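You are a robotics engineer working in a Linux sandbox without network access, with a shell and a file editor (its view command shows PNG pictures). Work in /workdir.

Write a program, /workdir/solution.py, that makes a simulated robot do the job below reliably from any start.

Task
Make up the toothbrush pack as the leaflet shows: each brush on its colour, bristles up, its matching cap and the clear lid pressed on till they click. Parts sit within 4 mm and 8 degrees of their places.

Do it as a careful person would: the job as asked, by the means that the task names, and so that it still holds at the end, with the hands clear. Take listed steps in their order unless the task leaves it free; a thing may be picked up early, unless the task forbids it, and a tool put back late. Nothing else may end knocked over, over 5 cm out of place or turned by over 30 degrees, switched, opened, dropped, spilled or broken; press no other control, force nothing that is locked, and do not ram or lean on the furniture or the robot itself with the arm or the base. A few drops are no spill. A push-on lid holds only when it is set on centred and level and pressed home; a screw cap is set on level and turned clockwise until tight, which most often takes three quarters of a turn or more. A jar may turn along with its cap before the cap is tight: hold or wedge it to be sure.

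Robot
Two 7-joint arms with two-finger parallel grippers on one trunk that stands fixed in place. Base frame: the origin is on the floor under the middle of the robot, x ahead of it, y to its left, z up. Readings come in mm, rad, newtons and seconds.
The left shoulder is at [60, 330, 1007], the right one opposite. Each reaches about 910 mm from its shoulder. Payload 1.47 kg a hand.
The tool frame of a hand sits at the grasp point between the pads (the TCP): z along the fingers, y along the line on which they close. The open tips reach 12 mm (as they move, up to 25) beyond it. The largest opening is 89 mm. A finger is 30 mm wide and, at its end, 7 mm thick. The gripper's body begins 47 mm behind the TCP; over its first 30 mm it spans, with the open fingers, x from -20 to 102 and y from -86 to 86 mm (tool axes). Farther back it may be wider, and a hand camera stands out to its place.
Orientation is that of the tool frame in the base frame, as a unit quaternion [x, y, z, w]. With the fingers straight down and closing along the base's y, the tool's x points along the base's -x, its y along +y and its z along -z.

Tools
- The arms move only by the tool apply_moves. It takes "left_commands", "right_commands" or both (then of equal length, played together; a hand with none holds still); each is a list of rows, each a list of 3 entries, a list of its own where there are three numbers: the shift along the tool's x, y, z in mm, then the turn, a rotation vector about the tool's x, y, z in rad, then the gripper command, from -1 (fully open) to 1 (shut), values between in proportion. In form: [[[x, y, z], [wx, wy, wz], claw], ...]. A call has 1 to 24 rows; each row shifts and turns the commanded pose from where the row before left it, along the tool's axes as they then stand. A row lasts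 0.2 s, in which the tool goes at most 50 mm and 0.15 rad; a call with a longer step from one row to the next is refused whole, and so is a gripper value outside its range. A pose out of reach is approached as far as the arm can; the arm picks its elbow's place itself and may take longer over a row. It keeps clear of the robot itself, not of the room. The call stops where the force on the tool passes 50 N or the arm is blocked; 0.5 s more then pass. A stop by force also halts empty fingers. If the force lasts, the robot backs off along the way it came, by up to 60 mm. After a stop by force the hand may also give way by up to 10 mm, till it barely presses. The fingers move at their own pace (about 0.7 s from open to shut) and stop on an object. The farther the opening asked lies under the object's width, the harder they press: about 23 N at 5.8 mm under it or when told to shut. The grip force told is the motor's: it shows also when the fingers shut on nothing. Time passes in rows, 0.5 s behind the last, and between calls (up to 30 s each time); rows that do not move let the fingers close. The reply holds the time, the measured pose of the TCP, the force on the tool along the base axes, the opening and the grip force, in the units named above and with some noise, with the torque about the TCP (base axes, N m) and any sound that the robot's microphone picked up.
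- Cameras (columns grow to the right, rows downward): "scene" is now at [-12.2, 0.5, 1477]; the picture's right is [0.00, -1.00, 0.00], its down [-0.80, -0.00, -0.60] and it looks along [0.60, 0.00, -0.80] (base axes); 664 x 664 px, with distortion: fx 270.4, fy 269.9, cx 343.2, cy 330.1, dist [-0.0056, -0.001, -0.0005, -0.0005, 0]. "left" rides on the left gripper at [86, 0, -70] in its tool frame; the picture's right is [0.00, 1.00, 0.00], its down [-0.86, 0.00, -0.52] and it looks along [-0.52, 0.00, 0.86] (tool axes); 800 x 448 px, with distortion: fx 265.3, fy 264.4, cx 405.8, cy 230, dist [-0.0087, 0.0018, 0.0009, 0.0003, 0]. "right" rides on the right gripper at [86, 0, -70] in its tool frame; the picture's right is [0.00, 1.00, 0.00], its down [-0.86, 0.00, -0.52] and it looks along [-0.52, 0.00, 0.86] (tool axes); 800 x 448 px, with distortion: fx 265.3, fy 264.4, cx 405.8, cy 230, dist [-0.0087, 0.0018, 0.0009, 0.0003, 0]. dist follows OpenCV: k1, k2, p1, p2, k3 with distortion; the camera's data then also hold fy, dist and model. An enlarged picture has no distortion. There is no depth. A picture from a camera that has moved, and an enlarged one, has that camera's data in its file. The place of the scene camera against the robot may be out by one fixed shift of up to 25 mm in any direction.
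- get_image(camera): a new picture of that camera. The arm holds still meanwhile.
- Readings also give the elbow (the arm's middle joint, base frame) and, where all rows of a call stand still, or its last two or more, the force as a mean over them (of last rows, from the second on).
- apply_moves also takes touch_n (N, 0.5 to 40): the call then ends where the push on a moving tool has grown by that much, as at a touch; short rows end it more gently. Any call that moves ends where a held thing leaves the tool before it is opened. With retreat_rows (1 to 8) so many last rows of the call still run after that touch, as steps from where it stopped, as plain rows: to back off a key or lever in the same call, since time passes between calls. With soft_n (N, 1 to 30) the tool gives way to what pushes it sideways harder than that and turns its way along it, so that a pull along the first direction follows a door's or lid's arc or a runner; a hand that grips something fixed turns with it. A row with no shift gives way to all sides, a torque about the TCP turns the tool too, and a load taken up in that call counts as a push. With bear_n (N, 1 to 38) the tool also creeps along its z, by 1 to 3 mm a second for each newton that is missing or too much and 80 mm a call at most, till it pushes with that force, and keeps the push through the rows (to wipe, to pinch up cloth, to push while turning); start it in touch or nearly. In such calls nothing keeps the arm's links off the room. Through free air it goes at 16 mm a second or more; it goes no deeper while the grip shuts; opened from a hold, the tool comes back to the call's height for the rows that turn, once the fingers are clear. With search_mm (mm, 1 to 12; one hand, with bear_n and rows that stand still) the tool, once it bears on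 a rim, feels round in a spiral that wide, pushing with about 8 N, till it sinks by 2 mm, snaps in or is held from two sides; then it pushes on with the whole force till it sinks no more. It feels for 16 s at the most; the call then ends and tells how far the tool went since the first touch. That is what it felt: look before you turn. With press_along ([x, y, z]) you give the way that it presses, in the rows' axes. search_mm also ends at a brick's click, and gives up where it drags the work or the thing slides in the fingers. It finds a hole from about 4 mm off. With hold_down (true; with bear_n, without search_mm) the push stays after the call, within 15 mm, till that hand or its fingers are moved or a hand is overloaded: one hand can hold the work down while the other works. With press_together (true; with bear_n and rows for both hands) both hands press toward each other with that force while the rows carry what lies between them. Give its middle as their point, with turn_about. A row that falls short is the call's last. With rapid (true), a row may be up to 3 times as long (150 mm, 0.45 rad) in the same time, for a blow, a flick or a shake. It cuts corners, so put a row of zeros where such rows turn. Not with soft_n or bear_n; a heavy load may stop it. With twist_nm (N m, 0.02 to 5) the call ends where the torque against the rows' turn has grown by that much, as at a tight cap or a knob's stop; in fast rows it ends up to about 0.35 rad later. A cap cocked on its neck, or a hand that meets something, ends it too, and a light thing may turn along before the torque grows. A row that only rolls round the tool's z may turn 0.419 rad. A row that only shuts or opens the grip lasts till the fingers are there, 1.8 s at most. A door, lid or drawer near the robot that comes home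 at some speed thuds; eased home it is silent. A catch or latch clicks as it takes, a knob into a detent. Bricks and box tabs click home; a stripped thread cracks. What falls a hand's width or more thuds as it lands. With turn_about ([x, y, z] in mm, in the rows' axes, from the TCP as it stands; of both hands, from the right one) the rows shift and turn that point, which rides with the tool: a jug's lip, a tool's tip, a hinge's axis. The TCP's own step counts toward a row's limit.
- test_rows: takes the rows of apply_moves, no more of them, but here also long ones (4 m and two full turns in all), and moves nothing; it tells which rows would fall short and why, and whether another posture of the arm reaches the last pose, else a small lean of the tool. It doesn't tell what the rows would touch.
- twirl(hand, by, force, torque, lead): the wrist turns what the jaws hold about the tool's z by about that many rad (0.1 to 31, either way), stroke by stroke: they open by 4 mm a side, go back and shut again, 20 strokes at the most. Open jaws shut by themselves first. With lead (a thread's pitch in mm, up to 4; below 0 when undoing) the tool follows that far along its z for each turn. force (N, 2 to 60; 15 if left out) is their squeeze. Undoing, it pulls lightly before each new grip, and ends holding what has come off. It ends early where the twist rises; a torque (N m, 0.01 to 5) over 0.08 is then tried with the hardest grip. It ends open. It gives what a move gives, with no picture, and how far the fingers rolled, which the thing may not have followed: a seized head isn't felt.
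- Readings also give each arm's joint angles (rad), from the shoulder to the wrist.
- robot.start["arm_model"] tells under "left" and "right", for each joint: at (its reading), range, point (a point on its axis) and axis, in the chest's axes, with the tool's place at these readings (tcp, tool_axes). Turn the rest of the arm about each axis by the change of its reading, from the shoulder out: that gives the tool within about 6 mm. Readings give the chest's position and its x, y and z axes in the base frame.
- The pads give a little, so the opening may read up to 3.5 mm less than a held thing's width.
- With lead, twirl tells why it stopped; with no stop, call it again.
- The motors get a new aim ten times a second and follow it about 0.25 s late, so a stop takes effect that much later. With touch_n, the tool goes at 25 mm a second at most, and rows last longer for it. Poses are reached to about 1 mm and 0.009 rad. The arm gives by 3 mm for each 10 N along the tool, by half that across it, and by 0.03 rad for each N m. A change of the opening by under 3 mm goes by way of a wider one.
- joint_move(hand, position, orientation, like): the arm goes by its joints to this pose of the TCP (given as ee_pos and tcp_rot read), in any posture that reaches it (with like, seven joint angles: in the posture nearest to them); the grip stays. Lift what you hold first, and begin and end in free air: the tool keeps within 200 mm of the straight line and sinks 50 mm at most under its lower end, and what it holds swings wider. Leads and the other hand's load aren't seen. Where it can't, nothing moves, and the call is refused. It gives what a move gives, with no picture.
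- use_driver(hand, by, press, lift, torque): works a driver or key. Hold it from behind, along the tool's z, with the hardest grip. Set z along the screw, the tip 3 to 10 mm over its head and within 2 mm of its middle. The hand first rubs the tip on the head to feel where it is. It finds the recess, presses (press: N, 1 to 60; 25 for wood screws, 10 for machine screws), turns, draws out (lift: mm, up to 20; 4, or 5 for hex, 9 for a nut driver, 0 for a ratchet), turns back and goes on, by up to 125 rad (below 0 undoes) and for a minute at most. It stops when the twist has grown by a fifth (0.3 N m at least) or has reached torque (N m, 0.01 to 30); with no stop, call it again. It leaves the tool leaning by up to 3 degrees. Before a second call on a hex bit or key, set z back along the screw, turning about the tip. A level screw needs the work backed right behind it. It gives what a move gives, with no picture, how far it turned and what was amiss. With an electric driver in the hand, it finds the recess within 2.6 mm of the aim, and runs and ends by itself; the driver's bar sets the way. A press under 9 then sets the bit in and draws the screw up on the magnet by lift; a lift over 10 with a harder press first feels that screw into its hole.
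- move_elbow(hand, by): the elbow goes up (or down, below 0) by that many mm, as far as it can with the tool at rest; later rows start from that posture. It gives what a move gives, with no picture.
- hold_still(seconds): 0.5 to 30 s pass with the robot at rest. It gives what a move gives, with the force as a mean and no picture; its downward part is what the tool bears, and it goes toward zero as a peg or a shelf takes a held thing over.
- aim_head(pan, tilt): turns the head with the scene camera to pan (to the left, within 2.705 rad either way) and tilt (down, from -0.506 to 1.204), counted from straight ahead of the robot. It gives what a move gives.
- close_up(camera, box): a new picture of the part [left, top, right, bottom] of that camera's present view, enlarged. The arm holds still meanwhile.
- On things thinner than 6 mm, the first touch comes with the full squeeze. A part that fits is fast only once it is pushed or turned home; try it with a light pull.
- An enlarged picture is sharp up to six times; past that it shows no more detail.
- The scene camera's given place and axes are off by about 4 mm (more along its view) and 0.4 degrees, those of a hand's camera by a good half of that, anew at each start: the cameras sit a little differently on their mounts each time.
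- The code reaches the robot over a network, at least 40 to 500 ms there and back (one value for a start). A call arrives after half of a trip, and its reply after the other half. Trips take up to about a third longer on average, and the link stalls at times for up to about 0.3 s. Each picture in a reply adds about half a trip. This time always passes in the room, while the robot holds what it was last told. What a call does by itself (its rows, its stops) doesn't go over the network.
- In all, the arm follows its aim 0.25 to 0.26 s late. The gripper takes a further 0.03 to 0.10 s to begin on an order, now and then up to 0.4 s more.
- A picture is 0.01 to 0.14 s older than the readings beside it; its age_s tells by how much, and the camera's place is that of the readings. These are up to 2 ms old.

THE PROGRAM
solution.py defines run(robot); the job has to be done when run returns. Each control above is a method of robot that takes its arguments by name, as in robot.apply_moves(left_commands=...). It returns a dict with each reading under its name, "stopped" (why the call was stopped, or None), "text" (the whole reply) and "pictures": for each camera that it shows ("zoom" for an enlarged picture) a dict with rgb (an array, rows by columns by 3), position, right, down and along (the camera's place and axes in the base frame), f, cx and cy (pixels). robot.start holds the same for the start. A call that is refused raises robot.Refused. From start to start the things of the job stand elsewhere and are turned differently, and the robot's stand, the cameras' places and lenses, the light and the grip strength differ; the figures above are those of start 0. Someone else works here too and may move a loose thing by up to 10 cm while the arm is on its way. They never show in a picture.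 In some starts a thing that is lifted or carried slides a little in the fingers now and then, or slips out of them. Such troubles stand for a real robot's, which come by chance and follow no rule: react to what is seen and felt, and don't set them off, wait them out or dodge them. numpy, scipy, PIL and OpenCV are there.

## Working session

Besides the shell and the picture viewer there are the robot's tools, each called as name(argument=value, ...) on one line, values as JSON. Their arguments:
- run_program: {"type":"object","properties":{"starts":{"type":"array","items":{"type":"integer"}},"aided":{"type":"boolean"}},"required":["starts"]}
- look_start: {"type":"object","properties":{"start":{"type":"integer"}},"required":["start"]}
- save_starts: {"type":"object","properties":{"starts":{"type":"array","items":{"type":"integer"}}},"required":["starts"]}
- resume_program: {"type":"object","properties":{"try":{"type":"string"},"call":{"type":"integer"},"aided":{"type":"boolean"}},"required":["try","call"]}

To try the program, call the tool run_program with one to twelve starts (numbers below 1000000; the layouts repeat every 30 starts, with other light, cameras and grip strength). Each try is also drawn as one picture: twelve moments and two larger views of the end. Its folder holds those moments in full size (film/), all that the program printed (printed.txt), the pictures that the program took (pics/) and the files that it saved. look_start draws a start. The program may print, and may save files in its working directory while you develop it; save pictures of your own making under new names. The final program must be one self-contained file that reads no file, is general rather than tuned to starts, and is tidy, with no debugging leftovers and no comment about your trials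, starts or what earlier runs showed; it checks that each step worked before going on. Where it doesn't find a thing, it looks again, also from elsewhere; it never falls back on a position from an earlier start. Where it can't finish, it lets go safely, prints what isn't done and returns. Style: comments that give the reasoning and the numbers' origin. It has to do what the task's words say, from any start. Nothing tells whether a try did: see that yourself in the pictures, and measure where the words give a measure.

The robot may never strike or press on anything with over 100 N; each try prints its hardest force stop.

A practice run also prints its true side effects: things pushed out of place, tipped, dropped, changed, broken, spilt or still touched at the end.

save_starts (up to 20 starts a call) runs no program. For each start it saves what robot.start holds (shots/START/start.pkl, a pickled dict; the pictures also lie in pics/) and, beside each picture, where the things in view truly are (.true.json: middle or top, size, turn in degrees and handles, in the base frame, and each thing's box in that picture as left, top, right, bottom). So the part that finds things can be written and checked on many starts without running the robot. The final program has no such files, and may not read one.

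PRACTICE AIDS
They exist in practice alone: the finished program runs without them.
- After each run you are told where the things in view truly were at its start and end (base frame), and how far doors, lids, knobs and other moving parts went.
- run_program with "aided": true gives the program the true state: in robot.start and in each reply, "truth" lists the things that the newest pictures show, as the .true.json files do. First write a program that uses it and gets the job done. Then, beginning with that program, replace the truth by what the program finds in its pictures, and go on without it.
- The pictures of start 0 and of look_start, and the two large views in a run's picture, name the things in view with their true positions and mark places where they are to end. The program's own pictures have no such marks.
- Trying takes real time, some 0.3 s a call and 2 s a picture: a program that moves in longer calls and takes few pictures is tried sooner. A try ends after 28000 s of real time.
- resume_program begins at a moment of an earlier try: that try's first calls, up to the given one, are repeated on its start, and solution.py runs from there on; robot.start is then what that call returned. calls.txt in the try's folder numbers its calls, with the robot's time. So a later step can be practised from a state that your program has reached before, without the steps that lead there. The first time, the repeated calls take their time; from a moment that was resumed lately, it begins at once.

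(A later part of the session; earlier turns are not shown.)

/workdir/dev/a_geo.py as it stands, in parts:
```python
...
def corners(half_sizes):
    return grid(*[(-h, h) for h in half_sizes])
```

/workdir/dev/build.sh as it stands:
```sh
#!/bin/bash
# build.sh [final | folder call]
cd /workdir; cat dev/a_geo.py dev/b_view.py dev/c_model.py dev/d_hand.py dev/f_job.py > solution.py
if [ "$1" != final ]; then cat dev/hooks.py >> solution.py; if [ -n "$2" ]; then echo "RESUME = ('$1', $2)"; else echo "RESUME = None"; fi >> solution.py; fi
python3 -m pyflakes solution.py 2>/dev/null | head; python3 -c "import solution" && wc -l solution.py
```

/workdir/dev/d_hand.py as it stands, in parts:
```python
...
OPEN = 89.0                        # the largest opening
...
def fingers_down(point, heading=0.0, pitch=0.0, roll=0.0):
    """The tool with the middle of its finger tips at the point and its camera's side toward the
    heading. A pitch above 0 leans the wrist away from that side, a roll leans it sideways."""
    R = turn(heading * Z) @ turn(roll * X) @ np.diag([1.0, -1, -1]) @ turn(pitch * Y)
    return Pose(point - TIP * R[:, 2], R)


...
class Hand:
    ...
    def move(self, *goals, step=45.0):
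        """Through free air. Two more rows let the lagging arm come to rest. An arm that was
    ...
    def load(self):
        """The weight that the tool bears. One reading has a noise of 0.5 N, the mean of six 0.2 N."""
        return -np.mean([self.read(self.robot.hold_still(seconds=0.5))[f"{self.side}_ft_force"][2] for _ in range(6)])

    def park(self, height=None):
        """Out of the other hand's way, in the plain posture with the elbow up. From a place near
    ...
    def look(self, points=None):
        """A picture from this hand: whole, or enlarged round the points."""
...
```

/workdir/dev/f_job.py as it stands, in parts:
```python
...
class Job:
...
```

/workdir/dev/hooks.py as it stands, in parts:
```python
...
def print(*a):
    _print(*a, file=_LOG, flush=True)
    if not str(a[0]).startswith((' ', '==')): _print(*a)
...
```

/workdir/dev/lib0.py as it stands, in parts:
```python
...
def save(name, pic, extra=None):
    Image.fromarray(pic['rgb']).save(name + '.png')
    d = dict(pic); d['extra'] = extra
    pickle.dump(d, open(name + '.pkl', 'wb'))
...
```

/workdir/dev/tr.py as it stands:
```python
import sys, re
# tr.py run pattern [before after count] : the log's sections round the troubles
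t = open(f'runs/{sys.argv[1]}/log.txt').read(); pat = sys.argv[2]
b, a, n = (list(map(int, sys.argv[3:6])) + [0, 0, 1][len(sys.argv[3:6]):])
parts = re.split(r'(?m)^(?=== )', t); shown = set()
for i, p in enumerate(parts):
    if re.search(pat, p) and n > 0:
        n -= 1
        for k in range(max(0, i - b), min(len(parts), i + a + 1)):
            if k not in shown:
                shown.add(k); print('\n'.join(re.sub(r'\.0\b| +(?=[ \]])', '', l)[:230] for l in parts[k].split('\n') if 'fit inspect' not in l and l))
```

```bash
cd /workdir && sed -n 1,32p runs/049_start92/log.txt | cut -c1-190; python3 dev/tr.py 049_start103 '== straighten' 1 0 1 | tail -12; grep 'fit inspect blue' runs/049_start103/log.txt | cut -c1-170; cat dev/a_geo.py dev/b_view.py dev/c_model.py dev/d_hand.py dev/f_job.py > solution.py && cat >> solution.py <<'EOF'

from PIL import Image
import pickle
def run(robot):
    s0 = pickle.load(open('/workdir/shots/19/start.pkl', 'rb'))
    robot.start.update(robot.hold_still(seconds=0.5))
    for k in ('pictures', 'arm_model'): robot.start[k] = s0[k]
    job = Job(robot)
    for h in job.hands: h.park(job.clear + 30)
    h = job.right
    h.opening = OPEN
    h.move(fingers_down(np.array([600., -100, 950]), 0, 0.6)); h.move(fingers_down(np.array([780., -110, 830]), 0, 1.7))
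    r = robot.get_image(camera='right'); Image.fromarray(r['pictures']['right']['rgb']).save('leaf0.png')
    v = h.look(corners((5, 70, 60)) + [945, -120, 805]); Image.fromarray(v.rgb).save('leaf1.png')
EOF
```

```text
== first_look [] c0 t=None
  spot base ['v1', 'v2'] [([648.0, -29.0], -87, 0.95)]
  fit measure_base base v3 s=1.00 d=[-2.9 -1.3 -3.2  0.  -0.1 -0.4] at [646.6 -25.7 740.8] -87.4  
== slide_base [] c10 t=24.7
  touch slide_base c15 short=12.6 err=[ -1.2  -0.7 -12.6   0.    0.   -0.1] gap=23.4 F=[-0.7, 0.1, 1.5]
  shut slide_base gap=2.5
  fit measure_base base v4 s=0.92 d=[ 2.9  0.5 -5.7  0.  -0.   0.1] at [639.7  -7.2 738.3] -90.3  
== feel_floor [] c23 t=57.4
  touch feel_floor c27 short=11.9 err=[  0.3  -0.2 -11.9  -0.1  -0.1  -0.1] gap=0.0 F=[0.9, -0.6, -0.1]
  fit measure_base base v5 s=0.99 d=[-2.6  0.3 -3.  -0.  -0.  -0.1] at [640.   -4.5 741. ] -90.4  
== calibrate_camera [] c29 t=75.0
  cal [ 0.7 -0.  -5.8 -0.  -0.2 -0.2] [639.6  -5.7 743.9] -90.09 [0.1 0.  0.1 0.1]
  fit measure_base base v10 s=0.94 d=[-0.1  0.1 -0.  -0.  -0.  -0. ] at [639.7  -5.6 743.9] -90.1  
== calibrate_camera [] c42 t=102.9
  cal [-0.1 -0.2 -2.8  0.   0.1  0.1] [639.3  -5.4 743.9] -90.32 [0.1 0.1 0.1 inf]
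Trouble: the pictures of the base don't agree with each other
  fit measure_base base v15 s=0.05 d=[ 6.4  6.1  1.8 -0.  -0.   0.4] at [645.8 -12.  745.7] -89.7  
  spot base ['v1'] []
  spot base ['v16'] []
  spot base ['v17'] []
  spot base ['v18'] [([720.0, -51.0], -90, 0.96)]
  fit measure_base base v19 s=0.93 d=[ 0.2 -0.  -3.3 -0.  -0.1  0.1] at [719.9 -50.8 740.6] -90.3  
== slide_base [] c65 t=152.1
  touch slide_base c70 short=12.6 err=[  0.3  -0.1 -12.6   0.2   0.2   0.1] gap=23.5 F=[-0.4, -0.5, 0.9]
  shut slide_base gap=3.0
  fit measure_base base v20 s=0.93 d=[ 0.3 -0.1 -0.   0.  -0.   0.6] at [638.5  -4.2 743.9] -89.7  
== feel_floor [] c78 t=187.3
  touch feel_floor c84 short=12.2 err=[  2.4  -0.  -12.1   0.3   0.   -0. ] gap=0.1 F=[-0.2, -0.1, 0.6]
  fit measure_base base v21 s=0.96 d=[-0.5  0.5 -3.3 -0.  -0.1 -0.3] at [639.1  -3.7 740.6] -90.0  
== calibrate_camera [] c86 t=206.8
  cal [ 0.3 -0.3 -2.9 -0.   0.   0. ] [638.5  -4.4 744. ] -89.94 [0.1 0.1 0.1 0.1]
  fit measure_base base v26 s=0.96 d=[ 0.1 -0.  -0.4 -0.  -0.1 -0. ] at [638.5  -4.5 743.6] -90.0  
 move push_cap_on c178 err=[-0.8 -0.6 0.2 0.2 0.1 -0.2] 
 move push_cap_on c179 err=[-0. 0.1 0. 0.2 0.1 -0.2] 
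 touch push_cap_on c180 short=-0.2 err=[ 0.2 -0.1 0.1 -0.4 0. 0.2] gap=16.5 F=[-0.2, -0.2, -0.1]
 ! c181 apply_moves ['heard: snap']
 touch push_cap_on c181 short=3.2 err=[-3.3 1.1 0.4 -0.1 -0.2 0.] gap=16.5 F=[1.3, -0.5, -1.1]
 fit measure_base base v41 s=0.82 d=[-1.2 0.8 -0.2 0. 0. -0.] at [643.6 29.8 743.9] -90 
== straighten ['blue'] c191 t=434
 touch pick c193 short=-0.7 err=[ 0. 0.4 0.7 0. 0. -0.2] gap=18.1 F=[-0.1, -0.1, 0.4]
 shut pick gap=12
 move straighten c195 err=[ 0.1 0.1 -0.2 -0.1 0.1 0.1] 
 touch straighten c196 short=0 err=[ 0. 0.1 -0. -0.1 0.1 0.1] gap=12 F=[0.6, 0.2, -0.3]
 fit measure_base base v42 s=0.81 d=[ 0.2 -1. -0.2 0. -0. 0.] at [642.6 29.6 743.9] -90 
  fit inspect blue brush v19 s=0.71 d=[-0.4 -0.   0.  -0.   0.1 -0.2] at [594.2  30.9 757.4] -90.3 [0.94, 0.86] 
  fit inspect blue brush v23 s=0.71 d=[-0.4 -0.1 -0.1 -0.  -0.  -0.2] at [593.7  30.5 757.2] -90.2 [0.94, 0.86] 
  fit inspect blue brush v27 s=0.71 d=[-0.3 -0.2 -0.  -0.  -0.  -0.1] at [593.2  30.9 757.3] -90.2 [0.94, 0.86] 
  fit inspect blue brush v31 s=0.71 d=[-0.4 -0.1 -0.  -0.   0.2 -0.2] at [593.   30.7 757.1] -90.3 [0.94, 0.87] 
  fit inspect blue brush v36 s=0.67 d=[-0.4 -0.2 -0.1  0.   0.2 -0. ] at [595.2  31.  757.9] -90.0 [0.94, 0.06] 
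  fit inspect blue brush v41 s=0.63 d=[ 0.1 -0.1 -0.   0.2  0.3 -2.1] at [597.   30.7 757.9] -92.2 [0.94, 0.06] 
  fit inspect blue brush v42 s=0.63 d=[-0.1  0.2 -0.1  0.  -0.1 -0.1] at [596.3  30.7 757.9] -90.1 [0.93, 0.07] 
  fit inspect blue brush v47 s=0.64 d=[ 0.   0.2 -0.   0.   0.2 -0.2] at [597.9  30.  757.8] -90.0 [0.93, 0.05] 
  fit inspect blue brush v52 s=0.64 d=[ 0.4  0.3 -0.   0.  -0.  -0.1] at [600.3  29.6 757.7] -90.1 [0.93, 0.08] 
  fit inspect blue brush v54 s=0.61 d=[ 0.6  0.3 -0.   0.   0.1 -0. ] at [600.5  29.2 757.8] -90.0 [0.94, 0.08] 
```

resume_program(try="041_start79", call=246)

```text
start 79: the program ran to its end; ended at 546 s after 9 calls; force stops 0; side effects: brushes green cap is still touched; picture: runs/050_start79/film.png
truly, at the start (base frame, mm): toothbrush pack base middle [637.0, -19.0, 750.0], turned -180.0 degrees; blue toothbrush middle [706.0, 295.0, 763.0], turned 166.0 degrees; pink toothbrush middle [609.0, 319.0, 763.0], turned 166.0 degrees; green toothbrush middle [754.0, 282.0, 763.0], turned 166.0 degrees; orange toothbrush middle [657.0, 307.0, 763.0], turned 166.0 degrees; blue brush cap middle [658.0, -217.0, 754.0], turned 180.0 degrees; pink brush cap middle [758.0, -217.0, 754.0], turned 180.0 degrees; green brush cap middle [608.0, -217.0, 754.0], turned 180.0 degrees; orange brush cap middle [708.0, -217.0, 754.0], turned 180.0 degrees; pack lid middle [683.0, -334.0, 769.0], turned 0.0 degrees; cap tray middle [683.0, -297.0, 747.0], turned -90.0 degrees
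truly, at the end (base frame, mm): toothbrush pack base middle [652.0, 0.0, 750.0], turned -90.0 degrees; blue toothbrush middle [605.0, 0.0, 762.0], turned -180.0 degrees; pink toothbrush middle [636.0, 0.0, 762.0], turned 180.0 degrees; green toothbrush middle [667.0, 1.0, 762.0], turned -180.0 degrees; orange toothbrush middle [698.0, 1.0, 762.0], turned -180.0 degrees; blue brush cap middle [605.0, -78.0, 756.0], turned -180.0 degrees; pink brush cap middle [635.0, -78.0, 756.0], turned 180.0 degrees; green brush cap middle [667.0, -76.0, 756.0], turned -180.0 degrees; pack lid middle [683.0, -334.0, 769.0], turned 0.0 degrees; cap tray middle [683.0, -297.0, 747.0], turned -90.0 degrees; toothbrush pack leaflet middle [965.0, -3.0, 873.0], turned -92.0 degrees; toothbrush tray middle [681.0, 299.0, 747.0], turned -104.0 degrees
```

```bash
cd /workdir && dev/build.sh && python3 -c "
from PIL import Image
import glob
d=sorted(glob.glob('runs/*_start79'))[-1]
W=Image.new('RGB',(1600,448))
for n,f in enumerate(['leaf0','leaf1']): W.paste(Image.open(f'{d}/{f}.png'),(n%2*800,n//2*448))
W.save('m1.png')"
```

```text
1489 solution.py
```

View /workdir/m1.png

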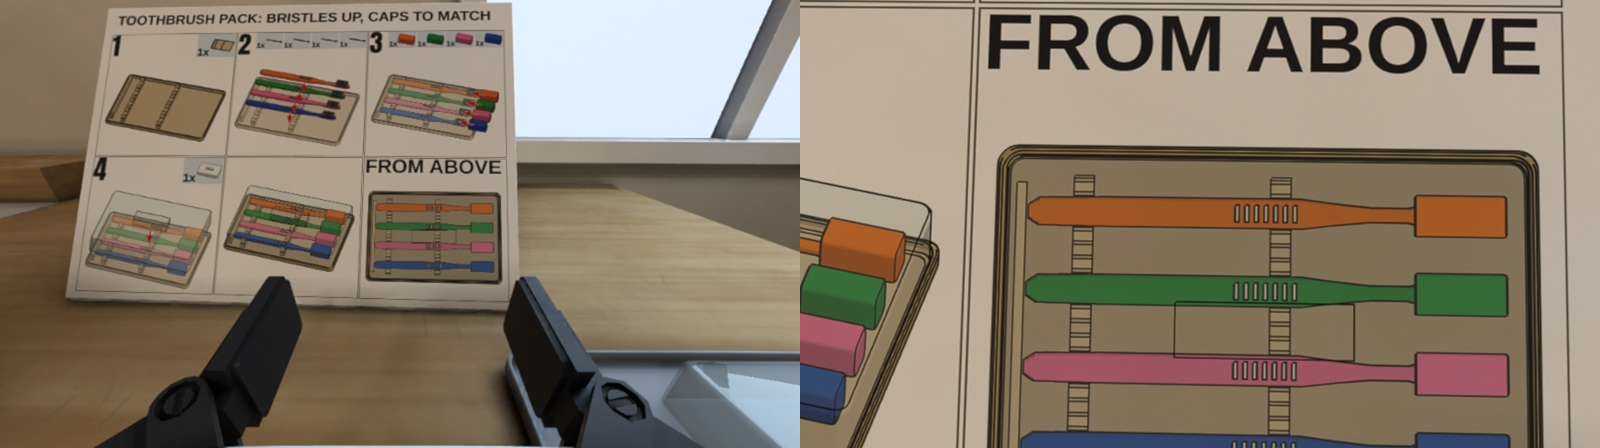

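```bash
cd /workdir && ls runs/049_start95 | grep -v pkl | grep -v '\.st$'; cat > dev/lane.py <<'EOF'
import sys, glob, re, numpy as np
first, last, capd = [], [], []
for pre in sys.argv[1:]:
  for f in sorted(glob.glob(f'runs/{pre}*/log.txt')):
    per = {}
    for l in open(f):
        m = re.search(r'fit inspect (\w+) brush v\d+ s=([\d.]+) d=\[(.*?)\].*\[([-\d.]+), ([-\d.]+)\]', l)
        if m and float(m[4]) > 0.5: per.setdefault(m[1], []).append((list(map(float, m[3].split())), float(m[5]) > 0.5))
    for c, v in per.items():
        first.append(v[0][0]); last.append(v[-1][0]); capd += [d for d, t in v if not t][:1]
for n, a in (('laid', first), ('capped', capd), ('last', last)):
    a = np.array(a); print(n, len(a), 'x pct', np.percentile(a[:, 0], [0, 5, 50, 95, 100]).round(1), 'y', np.percentile(a[:, 1], [0, 50, 100]).round(1), 'yaw', np.percentile(a[:, 5], [0, 50, 100]).round(1))
EOF
python3 dev/lane.py 041 044 049
```

```text
calls.txt
film
film.png
log.txt
pics
printed.txt
solution.py
laid 144 x pct [-1.5 -1.1 -0.1  0.7  1.4] y [-0.6  0.1  0.6] yaw [-0.3 -0.   0.4]
capped 144 x pct [-1.3 -1.1 -0.2  0.9  1.5] y [-0.7 -0.2  0.5] yaw [-0.5  0.   0.4]
last 144 x pct [-1.3 -1.  -0.   1.2  1.9] y [-0.7 -0.3  0.5] yaw [-1.3  0.   0.4]
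```

```bash
cd /workdir && wc -l dev/*.py solution.py && cat dev/build.sh && cat dev/f_job.py
```

```text
    86 dev/a_geo.py
    72 dev/b_view.py
   350 dev/c_model.py
    29 dev/col.py
   229 dev/d_hand.py
    17 dev/dbg.py
    66 dev/e1.py
    82 dev/e2.py
    11 dev/e3.py
     5 dev/ed.py
   611 dev/f_job.py
   140 dev/hooks.py
    63 dev/kin.py
    12 dev/lane.py
    27 dev/ld.py
    51 dev/lib0.py
    46 dev/m1.py
     9 dev/m10.py
    18 dev/m11.py
    27 dev/m12.py
    10 dev/m13.py
     8 dev/m14.py
     8 dev/m15.py
    20 dev/m16.py
    12 dev/m17.py
    10 dev/m18.py
    14 dev/m19.py
    57 dev/m2.py
    57 dev/m2b.py
     9 dev/m3.py
    16 dev/m4.py
    12 dev/m5.py
    17 dev/m6.py
    18 dev/m7.py
    26 dev/m8.py
    15 dev/m9.py
    11 dev/mont.py
    12 dev/moved.py
    12 dev/peek.py
  1283 dev/t.py
    10 dev/t1.py
    40 dev/tools.py
    11 dev/tr.py
    13 dev/v.py
  1489 solution.py
  5141 total
#!/bin/bash
# build.sh [final | folder call]
cd /workdir; cat dev/a_geo.py dev/b_view.py dev/c_model.py dev/d_hand.py dev/f_job.py > solution.py
if [ "$1" != final ]; then cat dev/hooks.py >> solution.py; if [ -n "$2" ]; then echo "RESUME = ('$1', $2)"; else echo "RESUME = None"; fi >> solution.py; fi
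python3 -m pyflakes solution.py 2>/dev/null | head; python3 -c "import solution" && wc -l solution.py

# ---------------------------------------------------------------- the job

BASE, HANDLE = Base(), Handle()
WORK_X = 640.0                     # here both arms reach all of the pack with upright fingers
WORK_YAW = -np.pi / 2              # the heads point to the right, the side of the caps
# Where a hand looks for things, as (x, y toward its own side): each picture covers the table
# from 150 mm inward of that point to 400 mm outward, but for two corners behind the fingers.
LOOKOUTS = [(695, 115), (720, 340), (680, -70), (600, 200), (780, 200)]
MAX_STEPS, MAX_TROUBLES = 60, 12   # the job has 14 steps; the rest is room for doing some again
# A wide picture places things to about 10 mm, and turns long ones to 0.1 rad, short ones to 0.2.
# The table's height is unsure until it is felt; a part may lie on it or 4 mm higher, in a tray.
ON_TABLE = unsure(x=10, y=10, z=0.2, yaw=0.1)
ANY_HEIGHT = unsure(x=10, y=10, z=10, yaw=0.1)
IN_TRAY = unsure(x=10, y=10, z=5, yaw=0.2)


class Job:
    def __init__(self, robot):
        self.robot = robot
        self.left, self.right = self.hands = Hand(robot, "left"), Hand(robot, "right")
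        self.table, self.felt = TABLE, False
        self.base = self.work = None   # the base's pose, and where it is worked on
        self.laid = set()              # the colours that lay right at the last look
        self.askew = {}                # the poses of those that lay nearly right
        self.capped = set()            # the colours whose cap has clicked
        self.last = {}                 # where parts were last let go, by name
        self.lid = None                # the lid's pose, if it had to be measured as an obstacle
        self.lid_home = None           # the tool's pose at the lid's first place, once it has left it
        # The caps lie with their mouths toward the base, give or take a quarter turn: their yaw, by colour.
        self.cap_yaw = dict.fromkeys(Base.LANES, WORK_YAW)
        self.blocked = Counter()       # how often a finger has landed on something, by the part's name
        self.closed = False            # the lid has clicked
        self.troubles = 0

    @property
    def clear(self):
        """Finger tips at this height pass over everything: the lid's handle is 54 mm high."""
        return self.table + 75

    @property
    def clicks(self):
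        return sum(hand.clicks for hand in self.hands)

    def level(self, base):
        """The base's pose put flat on the table; one picture tells its height to 10 mm at best."""
        return Pose.flat([*base.p[:2], self.table + Base.FLOOR], base.yaw)

    def use(self, hand):
        """Gets the other hand out of this one's way."""
        for other in self.hands:
            if other is not hand and not other.parked:
                other.park(self.clear)
        return hand

    # ------------------------------------------------------------ finding things

    def view_from(self, hand, tool, points=None):
        hand.travel(tool.shifted(Z * max(0.0, self.clear - tool(TIP * Z)[2])), self.clear)
        hand.view = hand.look(points)
        return hand.view

    def survey(self, hand, x, y):
        hand.opening = OPEN
        target = np.array([x, hand.sign * y, self.table])
        hand.overview = self.view_from(hand, hand.viewpoint(target, 340, -hand.sign * np.pi / 2))

    def guesses(self, hand, shape):
        """Rough poses, the likeliest first; it looks anew, and from elsewhere, as they run out."""
        if shape.name in self.last:
            yield self.last.pop(shape.name)
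        doubtful = []
        for lookout in [None] + LOOKOUTS:
            if lookout:
                self.survey(hand, *lookout)
            for pose, score in spot(shape, [hand.overview], self.table):
                if score > 0.65:
                    yield pose
                elif lookout:
                    doubtful.append((score, pose))
        for _, pose in sorted(doubtful, key=lambda find: -find[0])[:4]:
            yield pose

    def locate(self, hand, shape, measure):
        for guess in self.guesses(hand, shape):
            try:
                pose = measure(hand, shape, guess)
            except OutOfReach:
                continue
            if pose:
                return pose
        raise Trouble(f"the {shape.name} is nowhere to be seen, right side up")

    def stereo(self, hand, shape, pose, distance, heading, pitch, spreads, rolls=(0,)):
        """Measures a thing from above and then at a slant, which tells its height.
        Of the rolls about its length it takes the one that fits best."""
        views = []
        for lean in (0.0, 0.5):
            views.append(self.view_from(hand, hand.viewpoint(pose.p, distance, heading, pitch, lean), pose(shape.extent)))
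            guesses = [Pose.flat(pose.p, pose.yaw) @ Pose(R=turn(roll * X)) for roll in rolls]
            pose, share = max((fit(shape, guess, views, spreads, 10) for guess in guesses), key=lambda result: result[1])
            if share < 0.3:
                return None
        return pose

    def measure_base(self, hand, shape, pose):
        """From straight above, in a picture that shows the brushes too."""
        heading = pose.yaw + (np.pi if hand is self.right else 0)
        if not hand.can_face(pose.p, heading):
            heading += np.pi
        hand.opening = 40          # the fingers then hide neither the rim nor the brushes' ribs
        tool = hand.viewpoint(pose.p + 12 * turn(heading * Z) @ X, 255, heading)
        view = self.view_from(hand, tool, pose(shape.extent))
        sure = self.felt and hand.mount is not None
        pose, share = fit(shape, self.level(pose), [view], ON_TABLE if sure else ANY_HEIGHT, 12)
        return Pose.flat(pose.p, pose.yaw) if share > 0.35 else None

    def measure_brush(self, hand, shape, pose):
        hand.opening = 30
        pose = self.stereo(hand, shape, pose, 220, pose.yaw, LOOK_DOWN, unsure(10, 10, 10, pitch=0.05, yaw=0.1))
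        return pose if pose and any(find_mark(hand.view, pose, mark, 2)[1] > LIKE for mark in shape.marks) else None

    def measure_cap(self, hand, shape, pose):
        hand.opening = 36
        if np.cos(pose.yaw - self.cap_yaw[shape.colour]) < 0:
            pose = pose.nudged([0, 0, 0, 0, 0, np.pi])
        return self.stereo(hand, shape, pose, 180, pose.yaw + np.pi, 0.0, IN_TRAY, (0, np.pi / 2))

    def measure_lid(self, hand, shape, pose):
        """From straight above, where an error in its height doesn't shift its middle."""
        hand.opening = 50
        for _ in range(3):
            heading = min(pose.yaw, pose.yaw + np.pi, key=lambda yaw: abs(hand.twist(fingers_down(pose.p, yaw)) - 0.3))
            view = self.view_from(hand, hand.viewpoint(pose.p, 170, heading), pose(shape.extent))
            fits = [fit(shape, find, [view], IN_TRAY, 3) for find, _ in spot(shape, [view], self.table)]
            guess, (pose, share) = pose, max(fits, key=lambda result: result[1], default=(pose, 0))
            if share < 0.72:               # nothing hides the handle, and light on a tray has no four edges
                return None
            if np.linalg.norm((pose.p - guess.p)[:2]) < 6:
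                break
        return pose if np.cos(pose.yaw - heading) > 0 else pose.nudged([0, 0, 0, 0, 0, np.pi])

    # ------------------------------------------------------------ gripping and letting go

    def pick(self, hand, shape, pose, tool, opening, width):
        """Grips the part with the tool there. Gives the part's pose in the tool frame."""
        tool = hand.leaning(tool, tool(TIP * Z))
        hand.opening = opening
        hand.travel(tool.shifted(30 * Z), self.clear - 10)
        # A finger that lands on a part stops 9 mm short or more; less is the surface beside it.
        if hand.touch(tool, 3, 4) > 7 and hand.touch(tool, 3, 2) > 7:
            self.blocked[shape.name] += 1
            raise Trouble(f"a finger landed on something at the {shape.name}")
        hand.open_to(0)
        gap = hand.gap
        if abs(gap - width) > 2.6:
            self.blocked[shape.name] += gap > 3        # on nothing: it has been moved, and the grip may do
            self.let_go(hand)
            raise Trouble(f"the fingers shut to {gap:.1f} mm at the {shape.name}")
        hand.source = hand.pose
        return squared(hand.pose.inv() @ pose)

    def let_go(self, hand, retreat=30 * Z):
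        """Opens only so far that the fingers leave the neighbours alone, and rises. The squeeze
        is eased first, or they would spring open; by under 3 mm they would go wider on the way."""
        hand.source = None
        hand.open_to(hand.gap - 1.3)
        hand.open_to(hand.gap + 3.9)
        hand.move(hand.aim.shifted(retreat), step=15)

    def set_down(self, hand, tool):
        hand.travel(tool.shifted(20 * Z), tool(TIP * Z)[2] + 50, step=30)
        self.lower(hand, 28)

    def lower(self, hand, depth):
        """Lets go once what it holds has touched down."""
        hand.touch(hand.aim.shifted(-depth * Z))
        self.let_go(hand)

    # ------------------------------------------------------------ the base

    def find_base(self, hand):
        self.last[BASE.name] = self.base
        self.base = self.locate(self.use(hand), BASE, self.measure_base)

    def first_look(self):
        """Finds the base, and its work place halfway between the two trays."""
        for hand in self.hands:
            hand.park()
        for hand in self.hands:
            self.survey(hand, *LOOKOUTS[0])
        finds = spot(BASE, [hand.overview for hand in self.hands], self.table)
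        self.base = finds[0][0] if finds else self.locate(self.use(self.left), BASE, self.measure_base)
        # The trays' inner edges lie 120 mm from the brushes' middles and 40 mm from the caps'.
        edges = []
        for hand, kind, margin in ((self.left, Brush, 120), (self.right, Cap, 40)):
            ys = [pose.p[1] for colour in Base.LANES for pose, _ in spot(kind(colour), [hand.overview], self.table)[:1]]
            edges += [np.median(ys) - hand.sign * margin] if len(ys) > 2 else []
        y = np.mean(edges) if len(edges) == 2 else self.base.p[1]
        # The left hand works on all of the pack: on the right side that must stand nearer.
        self.work = Pose.flat([WORK_X + 0.45 * min(y, 0), y, 0], WORK_YAW)

    def at_work_place(self):
        """The trays leave 50 mm at each end, and a cap needs 35 mm before the heads."""
        off = self.work.inv() @ self.base
        return -25 < off.p[0] < 12 and abs(off.p[1]) < 35 and abs(off.yaw) < 0.12

    def slide_base(self):
        """Pinches the rim and slides the base to the middle of the free table, then turns it there."""
        start = self.level(self.base)
        shift, swing = (self.work.p - start.p) * (X + Y), wrap(self.work.yaw - start.yaw)
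        track = [start.shifted(t * shift) for t in np.linspace(0, 1, 2 + int(np.linalg.norm(shift) / 5))]
        track += [Pose.flat(track[-1].p, start.yaw + t * swing)
                  for t in np.linspace(0, 1, 2 + int(abs(swing) / 0.05))[1:]]
        plans = []
        # Beside a brush's handle there is no room for a finger, beside its neck there is.
        places = Base.BARE_X[1:] if self.laid else Base.BARE_X
        for hand, x, side, heading, pitch in product(self.hands, places, (-1, 1), (0, np.pi), (0, 0.15, -0.15)):
            pinch = fingers_down(np.array([x, side * (Base.HALF[1] - 1.5), FINGER_HALF * abs(pitch)]), heading, pitch)
            tools = list(takewhile(lambda tool: hand.reaches(tool) and tool(CAMERA + 30 * X)[0] < FAR,
                                   (pose @ pinch for pose in track)))
            if tools:
                plans.append(((len(tools), -abs(pitch), -max(map(hand.stretch, tools))), hand, tools))
        if not plans:
            raise Trouble("no hand reaches the base's rim")
        _, hand, tools = max(plans, key=lambda plan: plan[0])
        self.use(hand).opening = 11 if self.laid else 24
        hand.travel(tools[0].shifted(25 * Z), self.clear)
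        high = hand.touch(tools[0].shifted(-12 * Z), 2, 3) - 12
        if abs(high) > (3 if self.felt else 11):
            raise Trouble("the base's floor was not felt beside its rim")
        lift = (high + 0.8) * Z             # just off the floor that the inner finger has felt
        hand.move(tools[0].shifted(lift))
        hand.open_to(0)
        if not 1.5 < hand.gap < 4.5:        # the rim is 3 mm thick
            hand.open_to(11)
            raise Trouble("the base's rim is not between the fingers")
        why = hand.send([tool.shifted(lift) for tool in tools], touch_n=15)
        self.base = hand.pose @ tools[0].inv() @ start
        hand.open_to(11)
        hand.move(hand.aim.shifted(40 * Z), step=15)
        if why:
            raise Trouble(f"the base got stuck: {why}")

    def feel_floor(self):
        hand, base = self.use(self.left), self.level(self.base)
        tool = fingers_down(base([Base.BARE_X[0], 0, 0]), base.yaw)
        hand.opening = 0
        hand.travel(tool.shifted(16 * Z), self.clear)
        short, height = hand.touch(tool.shifted(-12 * Z), 1.5, 1.5), hand.tips[2]
        self.find_base(hand)               # had it been moved meanwhile, that was the table
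        if not 1 < short < 23 or base.distance(self.level(self.base))[0] > 12:
            raise Trouble("the base's floor was not felt where it was seen")
        self.table, self.felt = height - Base.FLOOR, True

    def calibrate_camera(self, hand):
        """The parts fit to about 1 mm, and the camera's place is told to 2 or 3."""
        base = self.level(self.base)
        patches = base(corners((45, 76, 0)) + Base.PATCH_X * X)
        self.use(hand).opening = OPEN
< truncated lines 313-388 >
...  self.track_base(view)
        tool = self.seat(colour) @ held.inv()
        hand.move(tool.shifted(14 * Z), step=15)
        hand.move(tool.shifted(9 * Z), step=5)
        # On top of the clips it stops 7 mm high; the next look will show that.
        hand.touch(tool.shifted(-4 * Z), 1.5, 2)
        self.let_go(hand)

    def track_base(self, view):
        pose, share = fit(BASE, self.base, [view], ON_TABLE, 8)
        if share < 0.3:
            raise Trouble("the base is no longer where it was")
        self.base = Pose.flat(pose.p, pose.yaw)

    # ------------------------------------------------------------ the caps

    def hold_brush(self, colour):
        """Shut fingers press the handle between its clips, which holds the base too. They lean
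        back so far that the other hand's camera stays 15 mm off this wrist; their lower corner bears."""
        hand, pitch = self.left, 0.43
        tips = self.seat(colour)([Base.BARE_X[0] - 4, 0, Brush.HALF[2] + FINGER_HALF * np.sin(pitch)])
        hand.opening = 0
        hand.travel(fingers_down(tips + 15 * Z, self.base.yaw + np.pi, -pitch), self.clear)
        hand.move(fingers_down(tips + 4 * Z, self.base.yaw + np.pi, -pitch), step=10)
        hand.send([hand.aim] * 6, bear_n=7, hold_down=True, press_along=(-hand.pose.R[2]).tolist())
        if abs(hand.tips[2] - tips[2]) > 3:
            raise Trouble(f"the {colour} brush was not felt in its place")

    def spare_place(self):
        """For a cap: crosswise on the free table before the heads, its mouth away from the robot."""
        return self.base @ Pose.flat([Base.HALF[0] + 21, 0, Cap.HALF[2] - Base.FLOOR], -np.pi / 2)

    def cap_grip(self, hand, cap, pose):
        """Chooses a grip with room among the other caps and the lid; from the second failure on, another.
        Gives the tool's pose, the width between the fingers and whether the cap can be pushed on so."""
        level, upright = Pose.flat(pose.p, pose.yaw), pose.R[2, 2] > 0.7
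        length, width = 2 * Cap.HALF[[0, 1 if upright else 2]] + 0.5
        boxes = [(find.shifted(Cap.HALF[2] * Z), Cap.HALF[:2]) for colour in set(Base.LANES) - self.capped - {cap.colour}
                 for find, _ in spot(Cap(colour), [hand.overview], self.table)[:1]]
        if self.lid:
            boxes.append((self.lid.shifted(-Handle.HEIGHT * Z), Handle.LID_HALF))

        def room(grip):
            return min(finger_room(grip[0], grip[1] + 6, boxes), 2.5)

        # Gripped high and toward the closed end, it shows its mouth and passes between the other brushes.
        # The rounded edges let a finger into a gap that is 1.5 mm too narrow.
        usual = [(fingers_down(level([x, y, 0.5]), pose.yaw + np.pi, 0.1), width, True)
                 for x in (6, 2, 10) for y in (0, -2, 2)]
        usual = [grip for grip in usual if upright and hand.can_face(pose.p, pose.yaw + np.pi) and room(grip) > -1.5]
        # Any other grip, by a corner or by the ends, serves only to take it to the spare place.
        spare, others = self.spare_place(), []
        for offsets, ways, span in ((np.outer((0, -22, 22), X), (np.pi, 0), width),
                                    (np.outer((0, 12, -12), Y), (np.pi / 2, -np.pi / 2), length)):
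            ways = [way for way in ways if hand.can_face(pose.p, pose.yaw + way)]
            if ways:
                way = min(ways, key=lambda way: abs(hand.twist(fingers_down(spare.p, spare.yaw + way))))
                others += [(fingers_down(level(offset + 0.5 * Z), pose.yaw + way), span, False) for offset in offsets]
        grips = sorted(usual, key=room, reverse=True)[:1] + sorted(others, key=room, reverse=True)
        return grips[max(self.blocked[cap.name] - 1, 0) % len(grips)]

    def move_cap(self, hand, cap, pose, tool, width):
        """Takes it to the spare place, the other way round where the wrist can't turn so far."""
        held = self.pick(hand, cap, Pose.flat(pose.p, pose.yaw), tool, width + 6, width)
        place = self.spare_place()
        if not hand.can_face(place.p, heading_of(place @ held.inv())):
            place = place.nudged([0, 0, 0, 0, 0, np.pi])
        self.last[cap.name], self.cap_yaw[cap.colour], self.blocked[cap.name] = place, place.yaw, 0
        self.set_down(hand, place @ held.inv())

    def stand_cap_up(self, hand, cap, pose):
        """Grips a cap that lies on its wide side by its ends and pitches it by 72 degrees; past 51 it
        falls upright. At both pitches the fingers' corners and the camera just clear what is below."""
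        heading = max(pose.yaw + np.pi / 2, pose.yaw - np.pi / 2, key=np.sin)
        start, end = (fingers_down(pose.p + rise * Z, heading, pitch) @ Pose([2.5, 0, 3])
                      for pitch, rise in ((-0.35, 0), (0.9, 3.5)))
        self.pick(hand, cap, pose, start, 2 * Cap.HALF[0] + 6.5, 2 * Cap.HALF[0] + 0.5)
        self.last[cap.name] = pose
        self.set_down(hand, end)

    def fit_cap(self, colour):
        """A cap that is on its side, hemmed in or turned away is first put right, in steps of their own."""
        hand, cap = self.use(self.right), Cap(colour)
        if self.blocked[cap.name]:         # what is in the way?
            self.survey(hand, *LOOKOUTS[0])
            self.lid = self.locate(hand, HANDLE, self.measure_lid)
        pose = self.locate(hand, cap, self.measure_cap)
        self.cap_yaw[colour] = pose.yaw
        off = self.spare_place().inv() @ pose
        if pose.R[2, 2] < 0.7 and abs(off.p[1]) < 6 and abs(np.sin(off.yaw)) < 0.2:
            return self.stand_cap_up(hand, cap, pose)
        tool, width, usual = self.cap_grip(hand, cap, pose)
        if not usual:
            return self.move_cap(hand, cap, pose, tool, width)
        self.hold_brush(colour)
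        self.push_cap_on(hand, cap, self.pick(hand, cap, pose, tool, width + 6, width))

    def push_cap_on(self, hand, cap, held):
        colour, brush = cap.colour, Brush(cap.colour)
        # Home, its 2 mm end wall meets the head, and it is centred on head and bristles.
        home = Pose([Brush.HALF[0] + 2 - Cap.HALF[0], 0, 4.4])
        before = 2 * Cap.HALF[0] - 2       # so far out, its mouth is at the head's tip
        hand.travel(self.seat(colour) @ home.shifted([before + 12, 0, 7]) @ held.inv(), self.table + 43, step=30)
        held = self.check_grip(hand, cap, held, hand.look((hand.pose @ held)(cap.extent)), unsure(y=2, z=5, yaw=0.005))
        view = hand.look(self.base(corners((60, 76, 0)) + 85 * X))
        self.track_base(view)
        head, _ = fit(brush, self.seat(colour), [view], unsure(x=3, y=1, z=0.1, yaw=0.015), 4)
        if find_mark(view, head, Brush.TUFTS, 1)[1] < LIKE:
            raise Trouble(f"the {brush.name}'s bristles are not seen")

        def tool(out, dy=0.0, dz=0.0):
            return head @ home.shifted([out, dy, dz]) @ held.inv()

        # The picture hardly shows how far it has slid down; set on the base's rim, it is felt.
        hand.move(tool(before + 6, 0, 3), step=10)
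        if hand.touch(tool(before + 6, 0, -7), 1.5, 1.5) < 1:
            raise Trouble(f"the {cap.name} was not felt on the base's rim")
        cap_pose = hand.pose @ held
        held = hand.pose.inv() @ cap_pose.shifted(Z * (self.table + Base.FLOOR + Base.RIM + Cap.HALF[2] - cap_pose.p[2]))
        # The head has 1.2 mm of room in the cap each way; where it is blocked, it tries beside.
        clicks = self.clicks
        for beside in ((0, 0), (0, 1.2), (1.1, 0), (-1.1, 0), (0, -1.0)):
            hand.move(tool(before + 7, *beside), step=5)
            hand.move(tool(before + 3, *beside), step=5)
            if hand.touch(tool(before - 8, *beside), 3, 2) < 2.5:
                hand.touch(tool(-3, *beside), 4, 3)
                if self.clicks == clicks:
                    hand.touch(tool(-8, *beside), 6, 1.5)
            if self.clicks > clicks:
                self.capped.add(colour)
                self.let_go(hand, 15 * self.base.R[:, 0] + 25 * Z)
                self.left.move(self.left.aim.shifted(30 * Z), step=10)
                return
        hand.move(tool(before + 10), step=10)
        self.cap_yaw[colour] += np.pi      # perhaps that was its closed end
        raise Trouble(f"the {cap.name} did not go on")

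    # ------------------------------------------------------------ the lid

    @property
    def lid_place(self):
        return self.base @ Pose.flat([0, 0, Handle.TOP], np.pi)

    def fit_lid(self):
        hand = self.use(self.right)
        pose = self.locate(hand, HANDLE, self.measure_lid)
        # The grip is as deep as the roof allows. The wrist leans back only if the pack stands far off.
        over = self.lid_place.shifted(40 * Z)
        pitch = next((pitch for pitch in (0, 0.12) if hand.reaches(fingers_down(over.p, over.yaw, pitch), 10)), 0.25)
        depth = Handle.HEIGHT - 2.5 - FINGER_HALF * pitch
        held = self.pick(hand, HANDLE, pose, fingers_down(pose(-depth * Z), pose.yaw, pitch), 40, 2 * Handle.HALF[1])
        if np.linalg.norm(pose.p - self.lid_place.p) < 10:
            # Off the pack it is lifted gently: if it has caught after all, 2.3 N hang on it, not its own 0.5 N.
            hand.move(hand.aim.shifted(8 * Z), step=3)
            if hand.load() > 1.4:
                self.closed = True
                return self.lower(hand, 12)
        hand.source = self.lid_home = self.lid_home or hand.source
        # The lid's edge passes 15 mm over the tipped-up brush tails.
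        carry = self.lid_place.p[2] + 45 - depth
        # Nothing can be measured well through the lid, so it waits aside while the other hand looks.
        hand.travel(self.lid_home.shifted((carry - self.lid_home(TIP * Z)[2]) * Z), carry, step=25)
        hand.parked = True
        self.inspect(self.left)
        self.left.park(self.clear)
        if self.missing() != ["the lid"] or not self.at_work_place():
            self.lid_home = None
            return self.set_down(hand, hand.source)
        self.put_lid_on(hand, held, carry)

    def put_lid_on(self, hand, held, carry):
        place, clicks = self.lid_place, self.clicks        # it may click as soon as it is set in
        tool = place @ held.inv()
        hand.travel(tool.shifted(42 * Z), carry, step=25)
        # Its end has to pass behind the wall at the brushes' tails, 17 mm high, with about 1 mm to spare.
        for back, height in ((0.4, 34), (2.0, 21)):
            goal = tool.shifted(back * place.R[:, 0])
            hand.move(goal.shifted(height * Z), step=5)
            hand.touch(goal.shifted(11 * Z), 2, 2.5)
            if hand.touch(goal.shifted(-3 * Z), 2, 1.5) < 13:
                break
        self.last[HANDLE.name] = place
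        self.let_go(hand)
        self.press_lid(place, clicks)

    def press_lid(self, place, clicks):
        """The lid has 1 mm to spare inside the rim, about what the arm errs by, so it may land with
        a side on the rim. Shut fingers feel its height, push it till it has dropped in, and press."""
        hand = self.use(min(self.hands, key=lambda hand: hand.stretch(fingers_down(place.p))))
        hand.opening = 0

        def tool(point):
            return fingers_down(place(point), place.yaw)

        for side in (Y, -Y, X, -X, None):
            hand.travel(tool(18 * Z), place.p[2] + 18, step=25)
            # Inside the rim it is felt 2 mm high, with one side on the rim 4 mm, with more of them 7 mm.
            hand.touch(tool(9 * Z), 1.5, 2)
            hand.touch(tool(2.3 * Z), 1.2, 0.8)
            height = hand.tips[2] - place.p[2]
            if height > 13:
                raise Trouble(f"the lid stands on something, {height:.0f} mm too high")
            inside = height < 3.1 or self.clicks > clicks
            for force in (18, 26) if inside else ():       # its catch takes up to 16 N
                if hand.touch(tool(-14 * Z), force, 2) < 8:
                    raise Trouble("the lid's handle is not where it was let go")
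                if self.clicks > clicks:
                    self.closed = True
                    return hand.move(hand.aim.shifted(16 * Z), step=10)
            hand.move(hand.aim.shifted(16 * Z), step=10)
            if side is not None:                   # the finger's end pushes the handle to 3 mm past its place
                meet = side * (Handle.HALF + [FINGER_HALF, 7, 0]) + (height - 6) * Z
                hand.travel(tool(meet + 8 * side), place.p[2] + 18, step=12)
                hand.touch(tool(meet - 3 * side), 4, 1.2)
                hand.move(tool(meet + 5 * side), step=5)
        raise Trouble("the lid did not click")

    # ------------------------------------------------------------ the whole

    def missing(self):
        return ([f"the {colour} brush" for colour in Base.LANES if colour not in self.laid]
                + [f"the {colour} cap" for colour in Base.LANES if colour not in self.capped]
                + ["the lid"] * (not self.closed))

    def advance(self):
        """Looks at the pack and does the first thing that is still to do, in the leaflet's order."""
        if self.work is None:
            return self.first_look()
        if self.lid_home:                  # the lid is about and may be in the way
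            return self.fit_lid()
        self.inspect(self.right if self.left.parked and not self.right.parked else self.left)
        if not self.at_work_place():
            return self.slide_base()
        if not self.felt:
            self.feel_floor()
        for hand in self.hands[::-1]:
            if hand.mount is None:
                return self.calibrate_camera(hand)
        for colour in Base.LANES:
            if colour not in self.laid:
                return self.straighten(colour) if colour in self.askew else self.lay_brush(colour)
        for colour in Base.LANES:
            if colour not in self.capped:
                return self.fit_cap(colour)
        return self.fit_lid()

    def attempt(self, step, *arguments):
        """Gives whether the step went well."""
        try:
            step(*arguments)
        except (Trouble, self.robot.Refused) as trouble:
            print(f"Trouble: {trouble}")
            self.troubles += 1
            return False
        return True

    def withdraw(self):
        """Puts back what is still held, or else sets it down on the spot, and takes both hands away."""
        for hand in self.hands[::-1]:
            if hand.source:
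                self.attempt(self.set_down, hand, hand.source)
            if hand.source:
                self.attempt(self.lower, hand, hand.tips[2] - self.table)
            if not hand.parked:
                self.attempt(hand.park, self.clear)


def run(robot):
    job = Job(robot)
    for _ in range(MAX_STEPS):
        if not job.attempt(job.advance):
            job.withdraw()
        if job.closed or job.troubles > MAX_TROUBLES:
            break
    job.withdraw()
    print("The pack is made up." if job.closed else "Not done: " + ", ".join(job.missing()))
```

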